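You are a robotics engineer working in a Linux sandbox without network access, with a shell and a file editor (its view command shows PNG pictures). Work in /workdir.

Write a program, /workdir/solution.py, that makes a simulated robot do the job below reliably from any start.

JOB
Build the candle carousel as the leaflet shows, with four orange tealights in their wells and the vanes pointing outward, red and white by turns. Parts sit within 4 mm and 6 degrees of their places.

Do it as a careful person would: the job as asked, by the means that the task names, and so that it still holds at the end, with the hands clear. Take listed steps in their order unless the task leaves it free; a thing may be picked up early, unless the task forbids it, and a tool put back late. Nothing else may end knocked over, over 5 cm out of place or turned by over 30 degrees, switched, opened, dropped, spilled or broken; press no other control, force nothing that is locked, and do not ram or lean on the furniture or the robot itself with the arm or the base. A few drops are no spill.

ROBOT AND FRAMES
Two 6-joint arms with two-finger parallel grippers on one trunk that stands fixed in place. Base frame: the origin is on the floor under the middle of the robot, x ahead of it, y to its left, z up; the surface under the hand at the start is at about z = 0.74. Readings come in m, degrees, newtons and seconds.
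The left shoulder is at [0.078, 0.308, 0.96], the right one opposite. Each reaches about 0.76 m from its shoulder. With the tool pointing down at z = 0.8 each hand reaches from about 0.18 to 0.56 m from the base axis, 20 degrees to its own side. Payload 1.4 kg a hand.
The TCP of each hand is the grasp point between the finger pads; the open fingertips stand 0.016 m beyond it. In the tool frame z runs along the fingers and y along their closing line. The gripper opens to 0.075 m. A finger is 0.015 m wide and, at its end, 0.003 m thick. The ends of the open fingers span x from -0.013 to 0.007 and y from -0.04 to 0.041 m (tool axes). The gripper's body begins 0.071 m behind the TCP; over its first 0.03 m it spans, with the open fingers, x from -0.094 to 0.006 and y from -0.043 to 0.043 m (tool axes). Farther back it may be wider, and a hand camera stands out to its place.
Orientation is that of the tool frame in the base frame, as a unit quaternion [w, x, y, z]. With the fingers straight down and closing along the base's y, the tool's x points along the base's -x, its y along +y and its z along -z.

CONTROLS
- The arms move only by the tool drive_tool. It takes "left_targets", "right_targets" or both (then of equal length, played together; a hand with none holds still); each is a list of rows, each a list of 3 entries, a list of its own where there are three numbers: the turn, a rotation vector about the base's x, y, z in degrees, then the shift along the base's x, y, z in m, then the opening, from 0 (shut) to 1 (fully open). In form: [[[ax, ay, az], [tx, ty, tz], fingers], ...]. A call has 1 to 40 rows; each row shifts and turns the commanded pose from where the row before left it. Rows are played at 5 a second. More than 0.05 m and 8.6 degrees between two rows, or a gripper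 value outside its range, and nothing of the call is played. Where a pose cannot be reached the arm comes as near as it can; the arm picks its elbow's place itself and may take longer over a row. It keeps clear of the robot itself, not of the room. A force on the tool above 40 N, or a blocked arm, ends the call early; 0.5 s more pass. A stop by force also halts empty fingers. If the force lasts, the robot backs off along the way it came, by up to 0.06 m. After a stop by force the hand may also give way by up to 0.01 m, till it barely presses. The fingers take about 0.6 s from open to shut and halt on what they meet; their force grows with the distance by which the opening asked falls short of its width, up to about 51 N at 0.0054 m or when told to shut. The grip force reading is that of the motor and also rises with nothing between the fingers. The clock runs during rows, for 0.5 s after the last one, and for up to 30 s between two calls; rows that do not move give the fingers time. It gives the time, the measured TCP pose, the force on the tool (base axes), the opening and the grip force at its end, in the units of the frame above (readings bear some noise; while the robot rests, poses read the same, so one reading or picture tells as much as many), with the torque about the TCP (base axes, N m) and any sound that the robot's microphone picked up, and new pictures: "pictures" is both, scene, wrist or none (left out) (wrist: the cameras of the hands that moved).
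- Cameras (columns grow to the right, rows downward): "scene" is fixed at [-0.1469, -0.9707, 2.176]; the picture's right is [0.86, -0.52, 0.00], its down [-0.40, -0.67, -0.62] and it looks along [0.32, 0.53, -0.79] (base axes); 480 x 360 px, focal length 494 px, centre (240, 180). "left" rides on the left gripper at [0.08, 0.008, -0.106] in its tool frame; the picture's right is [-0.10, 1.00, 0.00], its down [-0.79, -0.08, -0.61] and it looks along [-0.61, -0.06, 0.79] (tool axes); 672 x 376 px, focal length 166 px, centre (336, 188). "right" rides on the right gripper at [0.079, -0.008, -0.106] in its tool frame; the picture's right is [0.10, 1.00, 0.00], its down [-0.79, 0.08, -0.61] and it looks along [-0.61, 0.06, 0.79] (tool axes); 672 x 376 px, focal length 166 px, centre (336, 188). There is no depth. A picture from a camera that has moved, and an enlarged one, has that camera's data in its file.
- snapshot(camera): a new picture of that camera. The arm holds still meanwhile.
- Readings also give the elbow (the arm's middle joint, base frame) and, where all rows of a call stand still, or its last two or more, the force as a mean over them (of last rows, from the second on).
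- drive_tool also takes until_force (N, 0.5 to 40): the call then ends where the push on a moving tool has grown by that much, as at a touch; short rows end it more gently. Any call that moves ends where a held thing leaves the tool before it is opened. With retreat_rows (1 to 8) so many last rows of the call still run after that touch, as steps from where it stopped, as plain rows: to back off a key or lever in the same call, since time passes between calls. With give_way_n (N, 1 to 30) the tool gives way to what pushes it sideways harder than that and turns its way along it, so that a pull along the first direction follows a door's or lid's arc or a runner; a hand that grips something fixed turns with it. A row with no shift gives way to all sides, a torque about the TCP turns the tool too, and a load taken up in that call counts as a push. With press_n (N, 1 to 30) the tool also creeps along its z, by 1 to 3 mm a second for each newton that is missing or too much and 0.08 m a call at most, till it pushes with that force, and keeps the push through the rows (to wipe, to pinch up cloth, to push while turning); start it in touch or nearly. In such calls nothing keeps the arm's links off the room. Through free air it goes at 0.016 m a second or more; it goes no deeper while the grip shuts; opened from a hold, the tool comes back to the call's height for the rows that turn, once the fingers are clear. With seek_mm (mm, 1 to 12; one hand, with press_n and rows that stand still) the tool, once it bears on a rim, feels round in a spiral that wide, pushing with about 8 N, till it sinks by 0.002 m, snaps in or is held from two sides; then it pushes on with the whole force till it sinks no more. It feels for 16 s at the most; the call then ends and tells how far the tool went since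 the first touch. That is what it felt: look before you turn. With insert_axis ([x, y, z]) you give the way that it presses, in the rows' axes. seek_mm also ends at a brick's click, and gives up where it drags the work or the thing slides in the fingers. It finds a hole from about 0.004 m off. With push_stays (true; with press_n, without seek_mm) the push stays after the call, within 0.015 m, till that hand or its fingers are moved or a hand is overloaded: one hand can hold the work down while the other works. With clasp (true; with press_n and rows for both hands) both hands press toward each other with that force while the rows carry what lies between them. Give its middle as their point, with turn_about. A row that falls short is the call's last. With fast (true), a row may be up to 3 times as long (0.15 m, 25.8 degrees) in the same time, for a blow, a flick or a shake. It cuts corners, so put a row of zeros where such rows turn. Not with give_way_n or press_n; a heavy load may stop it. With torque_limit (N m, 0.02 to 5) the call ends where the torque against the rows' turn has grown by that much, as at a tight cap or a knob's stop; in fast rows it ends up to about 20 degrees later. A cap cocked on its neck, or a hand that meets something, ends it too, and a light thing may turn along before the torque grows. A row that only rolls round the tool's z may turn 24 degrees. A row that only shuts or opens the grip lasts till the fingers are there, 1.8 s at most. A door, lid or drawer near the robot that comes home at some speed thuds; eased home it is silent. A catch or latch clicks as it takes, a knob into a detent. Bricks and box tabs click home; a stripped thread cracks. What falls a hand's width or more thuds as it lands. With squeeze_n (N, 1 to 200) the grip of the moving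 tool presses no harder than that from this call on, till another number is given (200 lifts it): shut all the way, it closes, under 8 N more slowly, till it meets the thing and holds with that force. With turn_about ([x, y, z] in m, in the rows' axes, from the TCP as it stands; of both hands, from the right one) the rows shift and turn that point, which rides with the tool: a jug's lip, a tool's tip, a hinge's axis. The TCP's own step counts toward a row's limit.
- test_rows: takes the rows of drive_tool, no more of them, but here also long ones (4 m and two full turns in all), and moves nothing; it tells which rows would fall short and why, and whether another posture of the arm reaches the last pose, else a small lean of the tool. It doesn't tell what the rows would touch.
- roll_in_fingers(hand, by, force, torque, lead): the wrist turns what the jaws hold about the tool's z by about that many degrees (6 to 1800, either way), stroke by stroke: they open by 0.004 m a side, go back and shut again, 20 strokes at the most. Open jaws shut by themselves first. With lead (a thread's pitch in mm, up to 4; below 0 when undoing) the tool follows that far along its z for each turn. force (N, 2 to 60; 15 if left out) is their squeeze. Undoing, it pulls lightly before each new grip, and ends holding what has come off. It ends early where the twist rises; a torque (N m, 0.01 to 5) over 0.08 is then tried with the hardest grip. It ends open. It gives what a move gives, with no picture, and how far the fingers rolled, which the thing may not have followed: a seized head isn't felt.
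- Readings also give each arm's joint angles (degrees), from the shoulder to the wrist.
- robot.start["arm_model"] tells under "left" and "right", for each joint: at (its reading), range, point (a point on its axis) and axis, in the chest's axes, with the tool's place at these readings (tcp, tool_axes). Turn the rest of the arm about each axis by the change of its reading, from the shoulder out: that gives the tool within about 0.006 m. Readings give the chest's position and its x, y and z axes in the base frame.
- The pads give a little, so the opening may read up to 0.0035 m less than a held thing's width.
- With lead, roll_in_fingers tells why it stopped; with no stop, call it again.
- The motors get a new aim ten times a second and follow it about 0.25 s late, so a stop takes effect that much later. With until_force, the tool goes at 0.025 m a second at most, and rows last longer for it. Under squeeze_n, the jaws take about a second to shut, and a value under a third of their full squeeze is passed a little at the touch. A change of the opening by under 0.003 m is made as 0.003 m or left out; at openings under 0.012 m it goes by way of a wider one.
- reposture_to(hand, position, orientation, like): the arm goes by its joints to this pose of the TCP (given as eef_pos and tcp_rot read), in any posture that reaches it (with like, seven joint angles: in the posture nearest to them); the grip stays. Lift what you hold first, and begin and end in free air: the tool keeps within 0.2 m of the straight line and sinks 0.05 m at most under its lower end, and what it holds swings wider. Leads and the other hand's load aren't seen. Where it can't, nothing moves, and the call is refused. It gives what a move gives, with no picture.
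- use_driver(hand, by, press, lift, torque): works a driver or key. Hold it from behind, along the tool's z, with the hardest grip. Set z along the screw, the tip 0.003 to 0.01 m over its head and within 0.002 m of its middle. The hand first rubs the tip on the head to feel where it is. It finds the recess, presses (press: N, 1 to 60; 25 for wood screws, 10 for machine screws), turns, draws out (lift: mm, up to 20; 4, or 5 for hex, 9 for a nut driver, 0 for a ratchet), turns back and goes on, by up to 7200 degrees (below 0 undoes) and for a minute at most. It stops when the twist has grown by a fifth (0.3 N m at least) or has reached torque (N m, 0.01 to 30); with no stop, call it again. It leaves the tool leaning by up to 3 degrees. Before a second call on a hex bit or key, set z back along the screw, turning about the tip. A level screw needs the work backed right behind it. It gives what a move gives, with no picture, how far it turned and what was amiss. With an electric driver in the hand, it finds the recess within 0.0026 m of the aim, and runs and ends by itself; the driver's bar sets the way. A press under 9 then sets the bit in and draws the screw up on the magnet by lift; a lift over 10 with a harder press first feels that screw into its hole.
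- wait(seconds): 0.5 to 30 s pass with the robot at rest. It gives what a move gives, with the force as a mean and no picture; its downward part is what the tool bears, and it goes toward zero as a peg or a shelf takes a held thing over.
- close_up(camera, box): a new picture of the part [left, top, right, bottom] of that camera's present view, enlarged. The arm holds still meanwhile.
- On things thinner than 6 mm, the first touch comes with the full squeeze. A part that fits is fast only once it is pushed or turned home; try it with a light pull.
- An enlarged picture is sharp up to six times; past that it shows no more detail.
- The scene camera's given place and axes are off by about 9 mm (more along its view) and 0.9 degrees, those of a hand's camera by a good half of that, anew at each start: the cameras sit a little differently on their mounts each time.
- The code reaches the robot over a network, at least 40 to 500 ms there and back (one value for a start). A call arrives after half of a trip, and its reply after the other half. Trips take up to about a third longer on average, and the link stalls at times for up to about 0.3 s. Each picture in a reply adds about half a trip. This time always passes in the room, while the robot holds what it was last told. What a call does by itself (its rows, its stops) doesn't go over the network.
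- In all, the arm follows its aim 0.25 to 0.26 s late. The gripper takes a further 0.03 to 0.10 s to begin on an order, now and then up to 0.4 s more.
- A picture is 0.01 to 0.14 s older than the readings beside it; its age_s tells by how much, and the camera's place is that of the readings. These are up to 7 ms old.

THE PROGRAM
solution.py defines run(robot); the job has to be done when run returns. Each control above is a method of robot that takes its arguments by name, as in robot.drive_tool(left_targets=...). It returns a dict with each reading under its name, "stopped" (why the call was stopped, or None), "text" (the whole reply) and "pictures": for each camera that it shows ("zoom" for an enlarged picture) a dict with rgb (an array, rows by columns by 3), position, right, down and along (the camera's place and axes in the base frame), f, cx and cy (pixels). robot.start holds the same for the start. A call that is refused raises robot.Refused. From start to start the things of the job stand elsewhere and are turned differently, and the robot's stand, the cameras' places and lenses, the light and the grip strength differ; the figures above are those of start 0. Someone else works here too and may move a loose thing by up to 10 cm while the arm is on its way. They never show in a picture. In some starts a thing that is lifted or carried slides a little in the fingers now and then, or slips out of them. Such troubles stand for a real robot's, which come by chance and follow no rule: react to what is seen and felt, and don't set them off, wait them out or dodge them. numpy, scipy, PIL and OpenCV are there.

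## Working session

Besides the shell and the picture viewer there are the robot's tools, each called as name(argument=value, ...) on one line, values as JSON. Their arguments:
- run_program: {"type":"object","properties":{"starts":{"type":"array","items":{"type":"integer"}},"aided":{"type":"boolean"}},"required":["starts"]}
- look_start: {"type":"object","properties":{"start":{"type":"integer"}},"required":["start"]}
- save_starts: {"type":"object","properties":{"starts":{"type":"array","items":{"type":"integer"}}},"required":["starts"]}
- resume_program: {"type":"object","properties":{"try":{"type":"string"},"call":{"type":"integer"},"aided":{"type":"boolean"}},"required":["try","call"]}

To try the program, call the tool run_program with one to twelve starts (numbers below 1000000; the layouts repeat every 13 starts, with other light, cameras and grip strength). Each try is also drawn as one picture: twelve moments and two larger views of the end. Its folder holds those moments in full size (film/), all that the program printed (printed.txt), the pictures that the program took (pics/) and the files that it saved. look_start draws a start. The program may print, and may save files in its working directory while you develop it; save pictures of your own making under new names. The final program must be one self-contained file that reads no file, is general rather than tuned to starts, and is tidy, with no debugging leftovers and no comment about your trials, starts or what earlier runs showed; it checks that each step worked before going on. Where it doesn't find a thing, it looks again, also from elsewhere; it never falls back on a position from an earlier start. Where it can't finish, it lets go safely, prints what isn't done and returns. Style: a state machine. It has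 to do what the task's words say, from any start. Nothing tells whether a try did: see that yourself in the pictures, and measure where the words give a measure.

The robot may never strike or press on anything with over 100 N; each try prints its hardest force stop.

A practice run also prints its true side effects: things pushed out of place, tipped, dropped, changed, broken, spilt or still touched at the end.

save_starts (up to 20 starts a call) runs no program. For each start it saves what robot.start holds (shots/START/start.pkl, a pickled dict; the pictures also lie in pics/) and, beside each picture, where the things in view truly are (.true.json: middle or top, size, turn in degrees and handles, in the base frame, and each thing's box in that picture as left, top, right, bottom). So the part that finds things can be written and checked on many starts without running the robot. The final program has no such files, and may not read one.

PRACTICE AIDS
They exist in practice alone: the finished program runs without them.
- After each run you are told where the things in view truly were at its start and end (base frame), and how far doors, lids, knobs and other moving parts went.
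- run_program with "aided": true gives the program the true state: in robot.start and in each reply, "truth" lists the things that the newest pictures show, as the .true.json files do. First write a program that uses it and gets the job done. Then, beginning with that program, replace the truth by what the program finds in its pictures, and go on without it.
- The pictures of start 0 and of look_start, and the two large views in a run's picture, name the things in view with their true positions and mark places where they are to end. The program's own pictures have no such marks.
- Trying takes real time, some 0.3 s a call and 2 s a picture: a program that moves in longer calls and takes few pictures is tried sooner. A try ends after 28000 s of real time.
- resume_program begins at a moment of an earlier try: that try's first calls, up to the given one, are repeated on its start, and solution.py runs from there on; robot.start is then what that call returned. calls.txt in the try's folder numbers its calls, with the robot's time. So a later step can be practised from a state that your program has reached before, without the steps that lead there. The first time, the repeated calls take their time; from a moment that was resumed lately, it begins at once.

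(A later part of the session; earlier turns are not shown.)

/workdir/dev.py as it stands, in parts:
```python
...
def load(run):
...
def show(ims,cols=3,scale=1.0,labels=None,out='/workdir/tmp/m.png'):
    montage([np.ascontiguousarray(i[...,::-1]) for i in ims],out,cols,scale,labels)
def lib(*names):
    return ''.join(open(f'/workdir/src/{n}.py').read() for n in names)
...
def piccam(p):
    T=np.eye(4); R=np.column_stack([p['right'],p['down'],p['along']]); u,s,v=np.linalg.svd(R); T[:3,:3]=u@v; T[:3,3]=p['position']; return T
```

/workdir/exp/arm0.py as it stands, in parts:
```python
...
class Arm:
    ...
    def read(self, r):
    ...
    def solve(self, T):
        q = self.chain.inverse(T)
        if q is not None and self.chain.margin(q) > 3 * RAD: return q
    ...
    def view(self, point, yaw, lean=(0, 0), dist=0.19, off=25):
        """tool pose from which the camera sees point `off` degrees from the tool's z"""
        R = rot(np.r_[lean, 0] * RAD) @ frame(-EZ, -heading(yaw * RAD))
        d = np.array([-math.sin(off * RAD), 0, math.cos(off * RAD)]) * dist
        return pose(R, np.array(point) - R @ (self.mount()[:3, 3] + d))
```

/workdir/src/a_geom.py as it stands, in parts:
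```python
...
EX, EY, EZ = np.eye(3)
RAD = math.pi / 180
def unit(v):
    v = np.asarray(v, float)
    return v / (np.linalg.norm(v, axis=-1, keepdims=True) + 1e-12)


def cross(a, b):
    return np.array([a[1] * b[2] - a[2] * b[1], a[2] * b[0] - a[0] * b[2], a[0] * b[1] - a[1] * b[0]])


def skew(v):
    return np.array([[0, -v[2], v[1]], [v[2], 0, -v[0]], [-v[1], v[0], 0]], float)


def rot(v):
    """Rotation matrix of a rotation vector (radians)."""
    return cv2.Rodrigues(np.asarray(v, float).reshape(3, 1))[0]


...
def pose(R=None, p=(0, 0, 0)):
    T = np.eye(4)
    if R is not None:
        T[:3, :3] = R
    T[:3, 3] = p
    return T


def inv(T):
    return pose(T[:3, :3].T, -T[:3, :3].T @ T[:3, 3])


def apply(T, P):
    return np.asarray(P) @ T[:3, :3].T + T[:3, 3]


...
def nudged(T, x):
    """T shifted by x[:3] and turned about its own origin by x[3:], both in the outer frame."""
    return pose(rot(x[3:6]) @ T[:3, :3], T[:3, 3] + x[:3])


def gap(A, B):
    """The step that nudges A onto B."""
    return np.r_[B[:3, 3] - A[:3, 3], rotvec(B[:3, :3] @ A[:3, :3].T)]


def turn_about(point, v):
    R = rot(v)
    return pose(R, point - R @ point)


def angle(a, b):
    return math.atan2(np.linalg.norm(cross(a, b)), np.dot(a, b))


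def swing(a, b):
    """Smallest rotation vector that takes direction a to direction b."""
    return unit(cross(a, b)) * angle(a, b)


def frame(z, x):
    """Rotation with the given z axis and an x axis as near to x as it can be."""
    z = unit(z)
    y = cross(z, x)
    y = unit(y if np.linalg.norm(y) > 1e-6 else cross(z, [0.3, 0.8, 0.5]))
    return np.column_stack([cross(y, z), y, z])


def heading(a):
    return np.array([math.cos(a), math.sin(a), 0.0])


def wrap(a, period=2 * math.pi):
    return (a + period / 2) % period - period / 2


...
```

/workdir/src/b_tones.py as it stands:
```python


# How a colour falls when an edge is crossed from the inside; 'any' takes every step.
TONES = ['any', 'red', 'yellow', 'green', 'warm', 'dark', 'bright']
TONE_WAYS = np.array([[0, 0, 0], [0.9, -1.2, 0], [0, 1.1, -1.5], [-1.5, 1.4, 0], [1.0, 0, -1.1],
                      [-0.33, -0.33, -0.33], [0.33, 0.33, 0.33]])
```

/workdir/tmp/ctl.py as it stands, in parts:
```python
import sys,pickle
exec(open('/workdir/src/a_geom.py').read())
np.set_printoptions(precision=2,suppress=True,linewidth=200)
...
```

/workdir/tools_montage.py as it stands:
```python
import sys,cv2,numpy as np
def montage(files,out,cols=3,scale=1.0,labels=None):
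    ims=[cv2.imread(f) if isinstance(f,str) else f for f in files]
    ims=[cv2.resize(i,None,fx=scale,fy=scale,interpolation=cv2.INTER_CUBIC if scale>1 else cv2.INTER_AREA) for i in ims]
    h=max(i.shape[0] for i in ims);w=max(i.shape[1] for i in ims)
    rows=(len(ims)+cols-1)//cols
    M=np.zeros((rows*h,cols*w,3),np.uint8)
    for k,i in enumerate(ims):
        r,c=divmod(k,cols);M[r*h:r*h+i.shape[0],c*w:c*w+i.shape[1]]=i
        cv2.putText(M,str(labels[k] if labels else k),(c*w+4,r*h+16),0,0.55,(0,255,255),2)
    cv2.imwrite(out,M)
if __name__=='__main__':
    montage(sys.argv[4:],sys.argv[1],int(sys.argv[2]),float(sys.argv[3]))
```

```bash
cd /workdir && cat > src/b_shapes.py <<'E'


# ---------------------------------------------------------------- shapes

MM = 0.001

# How a colour falls when an edge is crossed from the inside; 'any' takes every step.
TONES = {'any': (0, 0, 0), 'red': (0.9, -1.2, 0), 'yellow': (0, 1.1, -1.5), 'green': (-1.5, 1.4, 0),
         'warm': (1.0, 0, -1.1), 'dark': (-0.33, -0.33, -0.33)}
TONE_WAYS = np.array(list(TONES.values()))


class Shape:
    """A body as convex pieces (for hiding and bumping) and sampled edges (for fitting), drawn in mm."""

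    def __init__(self, step=1.5):
        self.step, self.hulls, self.cones, self.rows, self.pieces, self.skin = step, [], [], [], [], []

    def line(self, a, b, n1, n2, out, tone):
        """A straight edge between the faces with normals n1 and n2."""
        a, b = np.array(a, float), np.array(b, float)
        for s in self.spread(np.linalg.norm(b - a)):
            self.rows.append(np.r_[(a + s * (b - a)) * MM, unit(b - a), n1, n2, out, list(TONES).index(tone)])

    def spread(self, length):
        n = int(length / self.step + 0.3)
        return (np.arange(n) + 0.8) / (n + 0.6)

    def circle(self, centre, r, n1=(0, 1), n2=(0, 1), out=1, tone='any'):
        """A level circle; the normals of its faces are given as (outward, upward)."""
        n = max(12, int(2 * math.pi * r / self.step))
        for e in map(heading, (np.arange(n) + 0.5) * 2 * math.pi / n):
            f1, f2 = unit(n1[0] * e + n1[1] * EZ), unit(n2[0] * e + n2[1] * EZ)
            away = out * e if n1 == n2 else f1 + f2
            self.rows.append(np.r_[(centre + r * e) * MM, cross(EZ, e), f1, f2, away, list(TONES).index(tone)])

    def socket(self, centre, way, half=4.28):
        """The mouth of a square hole in a level face."""
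        corners = [centre + half * (a * way + b * cross(EZ, way)) for a, b in ((-1, -1), (1, -1), (1, 1), (-1, 1))]
        for a, b in zip(corners, corners[1:] + corners[:1]):
            self.line(a, b, EZ, EZ, a + b - 2 * np.array(centre), 'dark')

    def solid(self, corners, ridges=()):
        """A convex piece; points along its ridges stand for it when it is tested against another."""
        corners = np.array(corners, float) * MM
        planes = ConvexHull(corners).equations
        self.hulls.append(planes[np.unique(np.round(planes, 5) + 0.0, axis=0, return_index=True)[1]])
        self.pieces.append(corners)
        for i, j in ridges:
            n = int(np.linalg.norm(corners[i] - corners[j]) / (3 * self.step * MM)) + 2
            self.skin.append(np.linspace(corners[i], corners[j], n))

    def prism(self, lower, upper, tone='any', keep=None):
        """The body between two matching convex polygons; keep(a, b) tells which edges show in pictures."""
        lower, upper = np.array(lower, float), np.array(upper, float)
        middle, n = np.vstack([lower, upper]).mean(0), len(lower)
        rings = [(k + i, k + (i + 1) % n) for k in (0, n) for i in range(n)]
        self.solid(np.vstack([lower, upper]), rings + [(i, n + i) for i in range(n)])

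        def face(a, b, c):
            v = unit(cross(b - a, c - a))
            return v if v @ (a - middle) > 0 else -v

        sides = [face(lower[i], lower[(i + 1) % n], upper[i]) for i in range(n)]
        for i in range(n):
            edges = [(lower[i], upper[i], sides[i - 1])]
            edges += [(ring[i], ring[(i + 1) % n], face(*ring[:3])) for ring in (lower, upper)]
            for a, b, other in edges:
                if tone and (keep is None or keep(a, b)):
                    self.line(a, b, other, sides[i], other + sides[i], tone)

    def box(self, low, high, tone='any', keep=None):
        ring = [(low[0], low[1]), (high[0], low[1]), (high[0], high[1]), (low[0], high[1])]
        self.prism([(*c, low[2]) for c in ring], [(*c, high[2]) for c in ring], tone, keep)

    def turned(self, profile, tone='any', rims=True):
        """A body of revolution about z; profile lists (radius, height) from the bottom up."""
        points = [(0.0, profile[0][1])] + list(profile) + [(0.0, profile[-1][1])]
        normals = [tuple(unit([z1 - z0, r0 - r1])) for (r0, z0), (r1, z1) in zip(points, points[1:])]
        for (r, z), n1, n2 in zip(profile, normals, normals[1:]):
            if rims and n1[0] * n2[1] - n1[1] * n2[0] > 0:
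                self.circle(z * EZ, r, n1, n2, tone=tone)
        for (r0, z0), (r1, z1) in zip(profile, profile[1:]):
            if z1 > z0:
                n = 8 if max(r0, r1) < 9 else 20
                around = np.array([heading(a) for a in np.arange(n) * 2 * math.pi / n])
                self.solid(np.vstack([around * r0 + z0 * EZ, around * r1 + z1 * EZ]), [(i, n + i) for i in range(n)])
                self.cones.append((r0 * MM, z0 * MM, r1 * MM, z1 * MM, self.spread(z1 - z0), list(TONES).index(tone)))

    def done(self):
        self.rows = np.array(self.rows).reshape(-1, 16)
        self.planes, self.starts = np.vstack(self.hulls), np.cumsum([0] + [len(h) for h in self.hulls[:-1]])
        self.corners = np.vstack(self.pieces)
        self.skin = np.unique(np.round(np.vstack(self.skin), 5), axis=0)
        self.middle = (self.corners.min(0) + self.corners.max(0)) / 2
        self.radius = np.linalg.norm(self.corners - self.middle, axis=1).max()
        return self

    def hides(self, P, eye, skin=-5e-5):
        """Which points lie behind or inside the shape (grown by skin), seen from eye."""
        rays = eye - P
        s = np.clip(((self.middle - P) * rays).sum(1) / (rays * rays).sum(1), 0, 1)
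        hidden = np.linalg.norm(P + s[:, None] * rays - self.middle, axis=1) < self.radius + skin
        if hidden.any():
            a = P[hidden] @ self.planes[:, :3].T + self.planes[:, 3] - skin
            b = self.planes[:, :3] @ eye + self.planes[:, 3] - skin
            t = a / (a - b + 1e-15)
            enter = np.maximum.reduceat(np.where(a > 0, np.where(b > 0, 2, t), 0), self.starts, axis=1)
            leave = np.minimum.reduceat(np.where((a <= 0) & (b > 0), t, 1), self.starts, axis=1)
            hidden[hidden] = (enter < leave).any(1)
        return hidden

    def distance(self, P):
        """About how far the points are from the shape; below zero inside it."""
        return np.maximum.reduceat(P @ self.planes[:, :3].T + self.planes[:, 3], self.starts, axis=1).min(1)

    def edges(self, eye):
        """All edge samples: points, tangents, outward ways, tones, 'faces the eye', 'is outline'."""
        rows = [self.rows]
        for r0, z0, r1, z1, s, tone in self.cones:
            slope = (r1 - r0) / (z1 - z0)
            c = (r0 + slope * (eye[2] - z0)) / (math.hypot(eye[0], eye[1]) + 1e-9)
            for side in (1, -1):
                e = heading(math.atan2(eye[1], eye[0]) + side * math.acos(max(-1, min(1, c))))
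                a, b = e * r0 + z0 * EZ, e * r1 + z1 * EZ
                look = unit(eye - a) * (abs(c) < 0.97)
                rest = np.concatenate([unit(b - a), look, -look, e - slope * EZ, [tone]])
                rows.append(np.hstack([a + s[:, None] * (b - a), np.tile(rest, (len(s), 1))]))
        rows = np.vstack(rows)
        P = rows[:, :3]
        look = unit(eye - P)
        f1, f2 = (look * rows[:, 6:9]).sum(1), (look * rows[:, 9:12]).sum(1)
        flat = (rows[:, 6:9] == rows[:, 9:12]).all(1)
        return P, rows[:, 3:6], rows[:, 12:15], rows[:, 15].astype(int), np.maximum(f1, f2) > 0.03, (f1 * f2 < 0) | flat
E
rm src/b_tones.py
cat > tmp/v2.py <<'E'
from dev import *
L=load(6); P={n:r['pictures']['zoom']['rgb'] for n,name,k,r,t in L if name=='close_up'}
print([(n,t) for n,name,k,r,t in L if name=='close_up'])
E
./py tmp/v2.py
```

```text
[(2, 'fingers'), (3, 'fingers'), (5, 'fingers'), (6, 'fingers'), (8, 'fingers'), (9, 'fingers'), (11, 'fingers'), (12, 'fingers'), (15, 'fingers'), (16, 'fingers'), (18, 'fingers'), (19, 'fingers'), (21, 'fingers'), (22, 'fingers'), (24, 'fingers'), (25, 'fingers'), (29, 'rackvane'), (32, 'rackvane'), (35, 'rackvane'), (38, 'rackvane'), (41, 'rackvane'), (44, 'rackvane'), (47, 'rackvane'), (50, 'sidevane'), (53, 'sidevane'), (56, 'sidevane'), (59, 'loosevane'), (62, 'loosevane'), (65, 'loosevane'), (69, 'tree'), (72, 'tree'), (75, 'tree'), (78, 'base'), (79, 'base'), (82, 'base'), (83, 'base'), (86, 'base'), (87, 'base'), (90, 'hub'), (93, 'hub'), (96, 'tealight'), (99, 'tealight'), (102, 'finial'), (103, 'finial')]
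```

```bash
cd /workdir && cat > tmp/v2.py <<'E'
from dev import *
L=load(6); P={n:r['pictures']['zoom']['rgb'] for n,name,k,r,t in L if name=='close_up'}
show([P[n] for n in (79,83,96,99,102,103)],3,0.9)
E
./py tmp/v2.py
```

```text
(no output)
```

View /workdir/tmp/m.png

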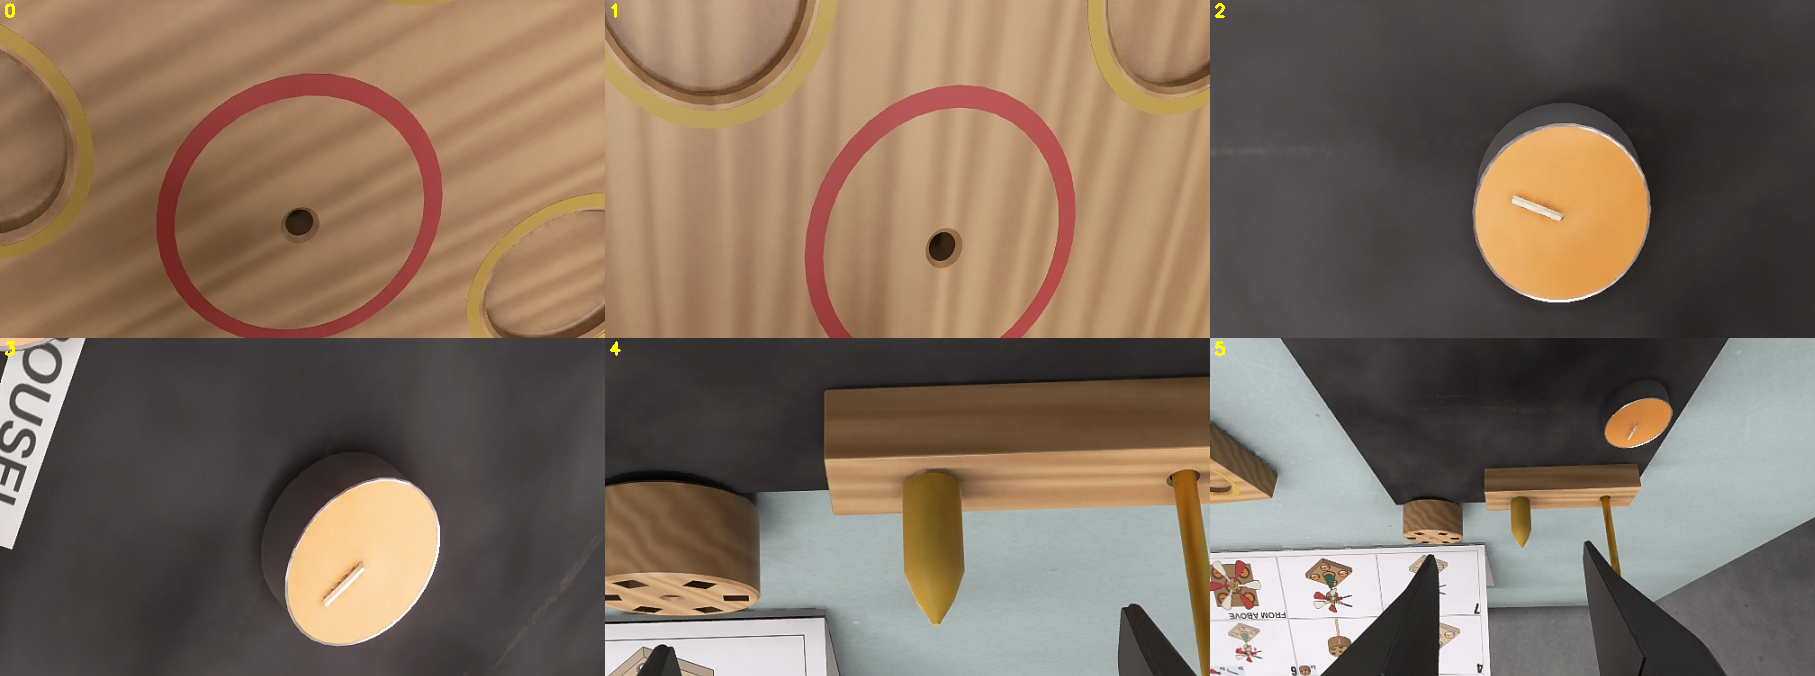

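```bash
cd /workdir && cat > src/c_sight.py <<'E'


# ---------------------------------------------------------------- pictures

def ramp(x, a, b):
    return np.clip((x - a) / (b - a), 0, 1)


def doubt(shift, turn):
    """Covariance of a pose that is known to within shift (mm) and turn (degrees), per axis."""
    return np.diag(np.r_[np.ones(3) * shift * MM, np.ones(3) * turn * RAD] ** 2)


class Lens:
    """A pinhole camera at the pose C."""

    def __init__(self, C, f, size, centre=None):
        self.C, self.f, self.size = C, f, np.array(size)
        self.centre = (self.size / 2 if centre is None else np.array(centre)) - 0.5

    @property
    def eye(self):
        return self.C[:3, 3]

    def project(self, P):
        """Pixels and depths of points."""
        X = (P - self.eye) @ self.C[:3, :3]
        return X[..., :2] / np.maximum(X[..., 2:], 1e-3) * self.f + self.centre, X[..., 2]

    def rays(self, uv):
        xy = (np.asarray(uv, float) - self.centre) / self.f
        return unit(np.concatenate([xy, np.ones(xy.shape[:-1] + (1,))], -1) @ self.C[:3, :3].T)

    def on_level(self, uv, z):
        """Where the pixels' rays meet the level plane at height z."""
        d = self.rays(uv)
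        return self.eye + d * ((z - self.eye[2]) / np.minimum(d[..., 2:], -1e-3))

    def inside(self, uv, margin=0):
        return ((uv >= margin) & (uv <= self.size - 1 - margin)).all(-1)

    def silhouette(self, pieces, T):
        mask = np.zeros(self.size[::-1], np.uint8)
        for corners in pieces:
            uv, depth = self.project(apply(T, corners))
            if depth.min() > 0.004:
                cv2.fillConvexPoly(mask, cv2.convexHull((np.clip(uv, -2e4, 2e4) * 8).astype(np.int32)), 1, shift=3)
        return mask

    def towards(self, point, pixel, half):
        """A small camera at the same place that looks at point, where a pixel is that wide."""
        return Lens(pose(frame(point - self.eye, self.C[:3, 0]), self.eye),
                    np.linalg.norm(point - self.eye) / pixel, (2 * half + 1, 2 * half + 1))


class View(Lens):
    """One picture. pale is how much redder than green the table looks to its camera."""

    UNSEEN = 0.3

    def __init__(self, picture, C, pale=-0.06):
        super().__init__(C, picture['f'], picture['rgb'].shape[1::-1], (picture['cx'], picture['cy']))
        self.rgb = cv2.GaussianBlur(picture['rgb'].astype(np.float32), (0, 0), 0.7)
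        self.pale, self.maps = pale, {}

    def chroma(self):
        r, g, b = np.moveaxis(np.log(cv2.GaussianBlur(self.rgb, (0, 0), 0.8) + 8), 2, 0)
        return r - g, g - b, np.exp(np.maximum(r, g)) - 8

    def chance(self, colour):
        """For each pixel, how well it has the colour."""
        if not self.maps:
            rg, gb, light = self.chroma()
            grey = ramp(np.abs(gb - 0.03), 0.16, 0.11) * ramp(rg, 0.17, 0.11)
            warm = ramp(rg + gb, 0.24, 0.36) * ramp(rg - gb, 0.35, 0.2)
            self.maps = {'red': ramp(rg - gb, 0.2, 0.4) * ramp(rg, 0.3, 0.45),
                         'green': ramp(rg, -0.17, -0.28),
                         'wood': warm * ramp(gb, 0.75, 0.6) * ramp(light, 30, 50),
                         'wax': warm * ramp(light, 150, 195) * ramp(rg, 0.03, 0.08),
                         'brass': ramp(gb, 0.5, 0.7),
                         'white': grey * ramp(rg - self.pale, 0.02, 0.05) * ramp(light, 100, 135),
                         'black': ramp(light, 120, 95) * ramp(np.abs(rg) + np.abs(gb), 0.35, 0.25)}
        return self.maps[colour]

    def sample(self, image, uv, outside=None):
        uv = np.asarray(uv, np.float32)
        border = cv2.BORDER_REPLICATE if outside is None else cv2.BORDER_CONSTANT
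        return cv2.remap(image, uv[..., 0], uv[..., 1], cv2.INTER_LINEAR, borderMode=border, borderValue=outside or 0)

    def field(self, colour, P, blockers=()):
        """The colour's chance at a grid of points; undecided where the picture doesn't show them."""
        chance = self.chance(colour).copy()
        for shape, T in blockers:
            chance[self.silhouette(shape.pieces, T) > 0] = self.UNSEEN
        uv = self.project(P)[0]
        rows, columns = np.array(uv.shape[:2]) // 2
        stride = np.linalg.norm(uv[rows, columns] - uv[rows, columns - 1])
        return self.sample(cv2.GaussianBlur(chance, (0, 0), np.clip(0.4 * stride, 0.3, 6)), uv, self.UNSEEN)

    def edge_points(self, shape, T, blockers=()):
        """The shape's edge samples that this picture shows, and their outward normals in it."""
        eye = apply(inv(T), self.eye)
        P, along, out, tone, facing, outline = shape.edges(eye)
        X = apply(T, P)
        uv, depth = self.project(X)
        index = np.flatnonzero(facing & (depth > 0.02) & self.inside(uv, 3))
        index = index[~shape.hides(P[index], eye)]
        for other, B in blockers:
            B = inv(B)
            index = index[~other.hides(apply(B, X[index]), apply(B, self.eye), 0.6 * MM)]
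        t = self.project(apply(T, P[index] + 1e-4 * along[index]))[0] - uv[index]
        broadside = np.linalg.norm(t, axis=1) * depth[index] / self.f > 2e-5
        index, t = index[broadside], unit(t[broadside])
        n = np.column_stack([t[:, 1], -t[:, 0]])
        away = self.project(apply(T, P[index] + 1e-4 * out[index]))[0] - uv[index]
        n *= np.where((n * away).sum(1) < 0, -1, 1)[:, None]
        return index, P[index], uv[index], n, tone[index], outline[index]

    def find_edges(self, uv, n, tone, reach):
        """Along each normal: offsets and strengths of the three clearest colour steps."""
        pitch = max(0.5, reach / 16)
        s = np.arange(-reach - 2 * pitch, reach + 2.5 * pitch, pitch)
        line = uv[:, None] + s[:, None] * n[:, None]
        side = np.column_stack([n[:, 1], -n[:, 0]])[:, None] * 1.3
        profile = sum(self.sample(self.rgb, line + k * side) for k in (-1, 0, 1)) / 3
        drop = (profile[:, :-2] - profile[:, 2:]) / (0.4 * profile[:, 1:-1].mean(2, keepdims=True) + 30)
        drop /= min(2 * pitch, 2.0)
        grey = drop.mean(2)
        plain = np.sqrt(grey ** 2 + 1.5 * ((drop - grey[..., None]) ** 2).sum(2))
        score = np.where((tone == 0)[:, None], plain, np.einsum('nsc,nc->ns', drop, TONE_WAYS[tone]))
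        a, b, c = score[:, :-2], score[:, 1:-1], score[:, 2:]
        peak = np.where((b > a) & (b >= c) & (b > 0.015), b, 0)
        offset = s[2:-2] + pitch * np.clip(0.5 * (c - a) / (2 * b - a - c + 1e-9), -0.5, 0.5)
        best = np.argsort(-peak, axis=1)[:, :3]
        return np.take_along_axis(offset, best, 1), np.take_along_axis(peak, best, 1)


class Fit:
    """A shape moved from the pose T (with that covariance) until its edges lie on those of a picture."""

    def __init__(self, view, shape, T, covariance, blockers=()):
        self.view, self.T, self.covariance = view, T, covariance
        self.support, self.count, self.surprise, self.shown = 0.0, 0, 0.0, 0.0
        middle = apply(T, shape.middle)
        self.range = np.linalg.norm(middle - view.eye)
        scale = view.f / self.range
        across = np.eye(3) - np.outer(*[unit(middle - view.eye)] * 2)
        slack = math.sqrt(np.trace(across @ covariance[:3, :3]) / 2 + np.trace(covariance[3:, 3:]) * shape.radius ** 2 / 4)
        finest = max(2.5, 0.5 * MM * scale)
        reach = np.clip(2.5 * slack * scale, 1.5 * finest, 40)
        prior = np.zeros((7, 7))
        prior[:6, :6], prior[6, 6] = np.linalg.inv(covariance), (0.3 + 0.06 * MM * scale) ** -2
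        grow = 0.0
        for reach in np.geomspace(reach, finest, int(math.log(reach / finest) / 0.6) + 2):
            _, P, uv, n, tone, outline = view.edge_points(shape, self.T, blockers)
            if outline.sum() < 10:
                return
            offset, strength = view.find_edges(uv, n, tone, reach)
            target = (uv * n).sum(1)[:, None] + offset
            trust = strength ** 2 / (strength + 0.08) / (strength[:, :1] + 1e-6) * np.where(outline, 1.0, 0.5)[:, None]
            density = min(1.0, 120 / len(P), shape.step * MM * scale / 3)
            for spread in np.maximum(reach * np.array([0.7, 0.5, 0.35, 0.25]), 0.6):
                X = apply(self.T, P)
                uv, depth = view.project(X)
                miss = target - ((uv * n).sum(1) + grow * outline)[:, None]
                share = trust / (1 + (miss / spread) ** 2) ** 2
                share *= share / (share.sum(1, keepdims=True) + 1e-9) * density / max(spread, 0.8) ** 2
                g = np.column_stack([n * view.f, -((uv - view.centre) * n).sum(1)]) / depth[:, None] @ view.C[:3, :3].T
                J = np.column_stack([g, np.cross(X - self.T[:3, 3], g), outline])
                info, pull = (J.T * share.sum(1)) @ J, J.T @ (share * miss).sum(1)
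                step = np.linalg.solve(info + prior, pull + prior @ np.r_[gap(self.T, T), -grow])
                self.T, grow = nudged(self.T, step), grow + step[6]
        met = ((np.abs(miss) < 0.48 * finest) & (strength > 0.025)).any(1) & outline
        self.count, self.support = int(met.sum()), met.sum() / outline.sum()
        self.shown = outline.sum() * shape.step * MM / (2 * math.pi * shape.radius)
        self.weigh(info, pull - info @ step, prior[6, 6], grow, shape, gap(T, self.T))

    def weigh(self, info, pull, stiffness, grow, shape, moved):
        """Sums the picture up as: rows @ (the true pose's step from the first guess) = values, within noise."""
        lean = info[:6, 6] / (info[6, 6] + stiffness)
        info, pull = info[:6, :6] - np.outer(lean, info[6, :6]), pull[:6] - lean * (pull[6] - stiffness * grow)
        gains, ways = np.linalg.eigh(info)
        root = np.sqrt(np.maximum(gains, 1e-3))
        self.rows = root[:, None] * ways.T
        self.values = ways.T @ pull / root * (gains > 1) + self.rows @ moved
        lever = carry(self.T[:3, 3] - apply(self.T, shape.middle))
        flaw = doubt(0.08, 0.1 + 0.1 * MM / shape.radius / RAD)
        flaw[:3, :3] += np.outer(*[(self.T[:3, 3] - self.view.eye) * 0.002] * 2)
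        self.noise = np.eye(6) + self.rows @ lever @ flaw @ lever.T @ self.rows.T
        spread = np.linalg.inv(self.rows @ self.covariance @ self.rows.T + self.noise)
        self.surprise = self.values @ spread @ self.values
        gain = self.covariance @ self.rows.T @ spread
        self.covariance = self.covariance - gain @ self.rows @ self.covariance


class Match:
    """Compares silhouettes of a kind of thing with its colour round one point of a picture."""

    def __init__(self, view, kind, point, blockers=(), play=0.0):
        self.kind, self.point = kind, point
        half, self.play = int(1.2 * kind.span / kind.pixel) + 4, int(play * kind.span / kind.pixel)
        self.lens = view.towards(point, kind.pixel, half)
        self.wide = view.towards(point, kind.pixel, half + self.play)
        grid = np.stack(np.meshgrid(*map(np.arange, self.wide.size)), -1)
        self.field = view.field(kind.colour, view.eye + 0.3 * self.wide.rays(grid), blockers)

    def best(self, T):
        """The best likeness of the silhouette at T within the play, and the pixel where it is found."""
        mask = self.lens.silhouette(self.kind.patch, T)
        band = cv2.dilate(mask, np.ones((5, 5), np.uint8)) - mask
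        kernel = (mask / (mask.sum() + 1) - band / (band.sum() + 1)).astype(np.float32)
        _, likeness, _, at = cv2.minMaxLoc(cv2.matchTemplate(self.field, kernel, cv2.TM_CCORR))
        return likeness, self.lens.centre + at

    def guesses(self, floor, count):
        """The likeliest poses in which the thing may lie on a floor of that height."""
        found, kind = [], self.kind
        for R, rise in kind.lies:
            likeness, uv = self.best(pose(R, self.point - R @ kind.heart))
            found.append((likeness, pose(R, self.wide.on_level(uv, floor + rise) - R @ kind.heart)))
        chosen = []
        for likeness, T in sorted(found, key=lambda f: -f[0])[:12 * count]:
            if likeness > 0.25 and all(kind.turn_between(T, other) > 28 * RAD for other in chosen):
                chosen.append(T)
        return chosen[:count]


def likeness(view, kind, T, blockers=()):
    return Match(view, kind, apply(T, kind.heart), blockers).best(T)[0]
E
python3 - <<'E'
s=open('/workdir/src/a_geom.py').read()
if 'def carry' not in s:
    s=s.replace('''def turn_about(''','''def carry(arm):
    """How a nudge of a frame moves a point at the end of that arm."""
    M = np.eye(6)
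    M[:3, 3:] = -skew(arm)
    return M


def turn_about(''')
open('/workdir/src/a_geom.py','w').write(s)
E
cat > src/d_parts.py <<'E'


# ---------------------------------------------------------------- the things of the job

TABLE = 0.74
WELLS = [np.array([a, b, 0]) * 50.26 for a in (1, -1) for b in (1, -1)]
SOCKETS = [k * math.pi / 3 for k in range(6)]
SOCKET_RADIUS = 21.6
BLADE_AXIS, BLADE_PITCH = 6.25, 30 * RAD


def square(half, z):
    return [(-half, -half, z), (half, -half, z), (half, half, z), (-half, half, z)]


def base_shape():
    s = Shape(3)
    s.box((-82, -82, -26), (82, 82, 0), keep=lambda a, b: max(a[2], b[2]) == 0)
    for centre, outer, inner, tone in [(np.zeros(3), 31.97, 28.19, 'red')] + [(w, 24.67, 21.56, 'yellow') for w in WELLS]:
        s.circle(centre, outer, tone=tone)
        s.circle(centre, inner, out=-1, tone=tone)
    return s.done()


def vane_board_shape(x=(-14, 98, 9, -92, 100, 15)):
    s = Shape(4)
    s.box((-130, -110, -9), (130, 110, 0), keep=lambda a, b: min(a[2], b[2]) == 0)
    for y in x[:2]:
        s.box((x[3], y - x[2], 0), (x[4], y + x[2], x[5]))
    return s.done()


def spindle_board_shape(x=(82, 106, -14, 100, 22)):
    s = Shape(4)
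    s.box((-130, -110, -9), (130, 110, 0), keep=lambda a, b: min(a[2], b[2]) == 0)
    s.box((x[0], x[2], 0), (x[1], x[3], x[4]))
    return s.done()


def tealight_shape(x=(18.4, 14.8)):
    s = Shape()
    s.turned([(19, 0), (19, 14.7)], rims=False)
    s.cones.clear()
    s.circle(x[1] * EZ, x[0], tone='warm')
    return s.done()


def spindle_shape(x=(1.5, 3, 3, 147, 1)):
    s = Shape()
    s.turned([(x[0], 0), (x[1], x[2]), (x[1], x[3]), (x[4], 150)])
    return s.done()


def tree_shape():
    s = Shape()
    s.turned([(12, 0), (12, 12), (25, 12), (25, 22), (20, 28), (20, 38), (15, 44), (15, 54), (10, 60), (10, 70), (5, 76)])
    return s.done()


def hub_shape():
    s = Shape()
    s.turned([(29.9, -30), (29.9, -1), (28.9, 0)])
    for a in SOCKETS:
        s.socket(SOCKET_RADIUS * heading(a), heading(a))
    return s.done()


def finial_shape(x=(8, 25, 1, 41)):
    s = Shape()
    s.turned([(1.5, -10), (3, -8.5), (3, 0), (x[0], 0), (x[0], x[1]), (x[2], x[3])], rims=False)
    s.circle(np.zeros(3), x[0], (0, -1), (1, 0))
    return s.done()


def vane_shape():
    s = Shape()
    s.box((-4, -4, 0), (28.7, 4, 12.5))
    s.prism(square(4, -12), square(4, 0))
    s.prism(square(2.5, -13.5), square(4, -12))
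    rim = [(26, 9.1), (72, 22), (80, 18), (84, 8)]
    rim = [(x, -y) for x, y in rim] + rim[::-1]
    s.prism(*[[rot(BLADE_PITCH * EX) @ (x, y, z) + BLADE_AXIS * EZ for x, y in rim] for z in (-1.07, 1.07)])
    return s.done()


def turns(yaws, rolls=(0,), pitches=(0,)):
    return [rot(y * RAD * EZ) @ rot(p * RAD * EY) @ rot(r * RAD * EX) for y in yaws for p in pitches for r in rolls]


class Kind:
    """What a sort of thing looks like and how it may lie. patch is the part of it that has its colour."""

    def __init__(self, name, shape, colour, lies, pixel=2.0, patch=None, folds=0):
        self.name, self.shape, self.colour, self.pixel, self.folds = name, shape, colour, pixel * MM, folds
        self.patch = patch or shape.pieces
        points = np.vstack(self.patch)
        self.heart = (points.min(0) + points.max(0)) / 2
        self.span = np.linalg.norm(points - self.heart, axis=1).max()
        self.lies = [(R, -((shape.corners - self.heart) @ R[2]).min()) for R in lies]

    def turn_between(self, A, B):
        """By how much two poses differ in their turn, leaving out what looks the same (folds: 0 is round)."""
        lean = angle(A[:3, 2], B[:3, 2])
        if not self.folds:
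            return lean
        x = rot(swing(A[:3, 2], B[:3, 2])) @ A[:3, 0]
        return math.hypot(lean, wrap(math.atan2(x @ B[:3, 1], x @ B[:3, 0]), 2 * math.pi / self.folds))


def disc(r, z):
    return [np.array([r * heading(a) + z * EZ for a in np.arange(20) * math.pi / 10]) * MM]


def leaning(*leans):
    return turns([0]) + turns(range(0, 360, 15), pitches=leans)


BASE = Kind('base', base_shape(), 'wood', turns(range(0, 90, 5)), 5, folds=4)
VANE_BOARD = Kind('vane board', vane_board_shape(), 'black', turns(range(-40, 41, 5)), 6, [np.array(square(1, 0)) * (0.13, 0.11, 1)], 1)
SPINDLE_BOARD = Kind('spindle board', spindle_board_shape(), 'black', turns(range(-40, 41, 5)), 6, VANE_BOARD.patch, 1)
TEALIGHT = Kind('tealight', tealight_shape(), 'wax', leaning(15, 30), 1.2, disc(18.4, 15))
SPINDLE = Kind('spindle', spindle_shape(), 'brass', turns([0]) + turns(range(0, 180, 4), pitches=(78, 90, 102)), 1.8)
TREE = Kind('tree', tree_shape(), 'green', leaning(18, 40, 65, 88, 106))
HUB = Kind('hub', hub_shape(), 'wood', leaning(15, 30, 90), folds=6)
FINIAL = Kind('finial', finial_shape(), 'brass', leaning(75, 90, 105), 1.2)
VANE_LIES = turns(range(0, 360, 12), range(0, 360, 30), (-14, 0, 14))
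RED_VANE = Kind('red vane', vane_shape(), 'red', VANE_LIES, folds=1)
WHITE_VANE = Kind('white vane', RED_VANE.shape, 'white', VANE_LIES, folds=1)
E
cat > tmp/d2.py <<'E'
from dev import *
import time
t=time.time(); exec(lib('a_geom','b_shapes','c_sight','d_parts')); print('load',time.time()-t)
ims=[]
for s in (0,2,7,10):
  L=load(f'runs/012_start{s}')
  for n,name,k,r,tag in L:
    if tag=='mid0':
        p=r['pictures']['zoom']; v=View(p,piccam(p))
        rg,gb,li=v.chroma(); m=(li>110)&(abs(gb-0.03)<0.14)&(rg<0.1)&(rg>-0.2); v.pale=np.median(rg[m]); print(s,k['camera'],v.pale.round(3),np.median(li[m]))
        c=np.zeros(v.rgb.shape)+0.0
        for col,rgb in dict(red=(255,0,0),green=(0,255,0),wood=(140,90,40),wax=(100,100,0),brass=(255,255,0),white=(255,255,255),black=(0,0,120)).items(): c+=v.chance(col)[...,None]*rgb
        ims.append(np.clip(c,0,255).astype(np.uint8))
show(ims,4,0.7)
E
./py tmp/d2.py
```

```text
load 0.4470951557159424
0 left -0.053 183.05595
0 right -0.068 199.3039
2 left -0.036 165.91907
2 right -0.074 160.91095
7 left 0.016 197.31097
7 right -0.056 165.59164
10 left -0.053 161.49525
10 right -0.068 142.58838
```

View /workdir/tmp/m.png

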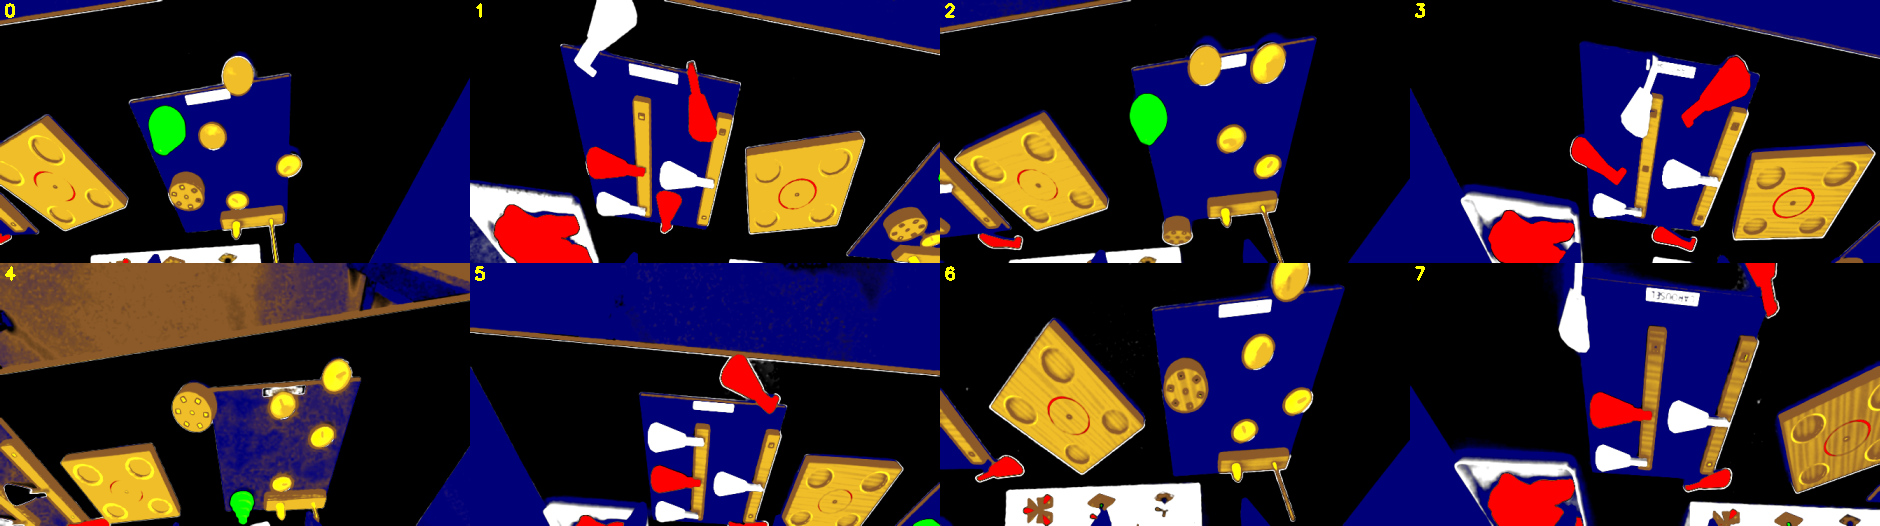

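```bash
cd /workdir && python3 - <<'E'
s=open('/workdir/src/c_sight.py').read()
s=s.replace('''    """One picture. pale is how much redder than green the table looks to its camera."""

    UNSEEN = 0.3

    def __init__(self, picture, C, pale=-0.06):''','''    """One picture; cast is its camera's colour cast, as red over green and green over blue."""

    UNSEEN = 0.3
    TABLE_TINT = np.array([-0.06, 0.03])

    def __init__(self, picture, C, cast=(0, 0)):''')
s=s.replace("self.pale, self.maps = pale, {}","self.cast, self.maps = cast, {}")
s=s.replace('''        return r - g, g - b, np.exp(np.maximum(r, g)) - 8
''','''        return r - g - self.cast[0], g - b - self.cast[1], np.exp(np.maximum(r, g)) - 8

    def table_cast(self):
        """The colour cast, taken from the pale table top that fills most of the picture."""
        rg, gb, light = self.chroma()
        tints, tint = np.stack([rg, gb], -1)[(light > 100) & (light < 240)], self.TABLE_TINT
        for window in (0.25, 0.12, 0.06):
            near = tints[np.abs(tints - tint).max(1) < window]
            tint = np.median(near, axis=0) if len(near) else tint
        return self.cast + tint - self.TABLE_TINT
''')
s=s.replace("'white': grey * ramp(rg - self.pale, 0.02, 0.05) * ramp(light, 100, 135),","'white': np.maximum(grey * ramp(rg, -0.04, -0.01) * ramp(light, 100, 135),\n                                             ramp(self.rgb.min(2), 235, 250)),")
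open('/workdir/src/c_sight.py','w').write(s)
E
cat > tmp/d2.py <<'E'
from dev import *
import time
exec(lib('a_geom','b_shapes','c_sight','d_parts'))
ims=[]
for s in (0,1,2,3,4,5,7,8,9,10,11,12):
  L=load(f'runs/012_start{s}')
  o=''
  for n,name,k,r,tag in L:
    if tag=='mid0':
        p=r['pictures']['zoom']; v=View(p,piccam(p)); v.cast=v.table_cast(); o+=str(v.cast.round(3))
        c=np.zeros(v.rgb.shape)+0.0
        for col,rgb in dict(red=(255,0,0),green=(0,255,0),wood=(140,90,40),wax=(100,100,0),brass=(255,255,0),white=(255,255,255),black=(0,0,120)).items(): c+=v.chance(col)[...,None]*rgb
        ims.append(np.clip(c,0,255).astype(np.uint8))
  print(s,o)
show([ims[i] for i in (2,3,6,7,10,11,12,13,14,15,16,17,20,21,22,23)],4,0.7)
E
./py tmp/d2.py
```

```text
0 [0.007 0.036][-0.009  0.021]
1 [0.038 0.058][0.034 0.071]
2 [0.024 0.042][-0.015 -0.029]
3 [-0.017  0.017][-0.021  0.04 ]
4 [ 0.002 -0.025][-0.007  0.038]
5 [-0.002  0.048][-0.006  0.057]
7 [0.076 0.099][0.003 0.053]
8 [-0.041  0.008][-0.014  0.033]
9 [-0.017  0.032][-0.037  0.049]
10 [0.005 0.026][-0.011  0.05 ]
11 [-0.006  0.006][-0.012  0.01 ]
12 [0.014 0.033][0.029 0.057]
```

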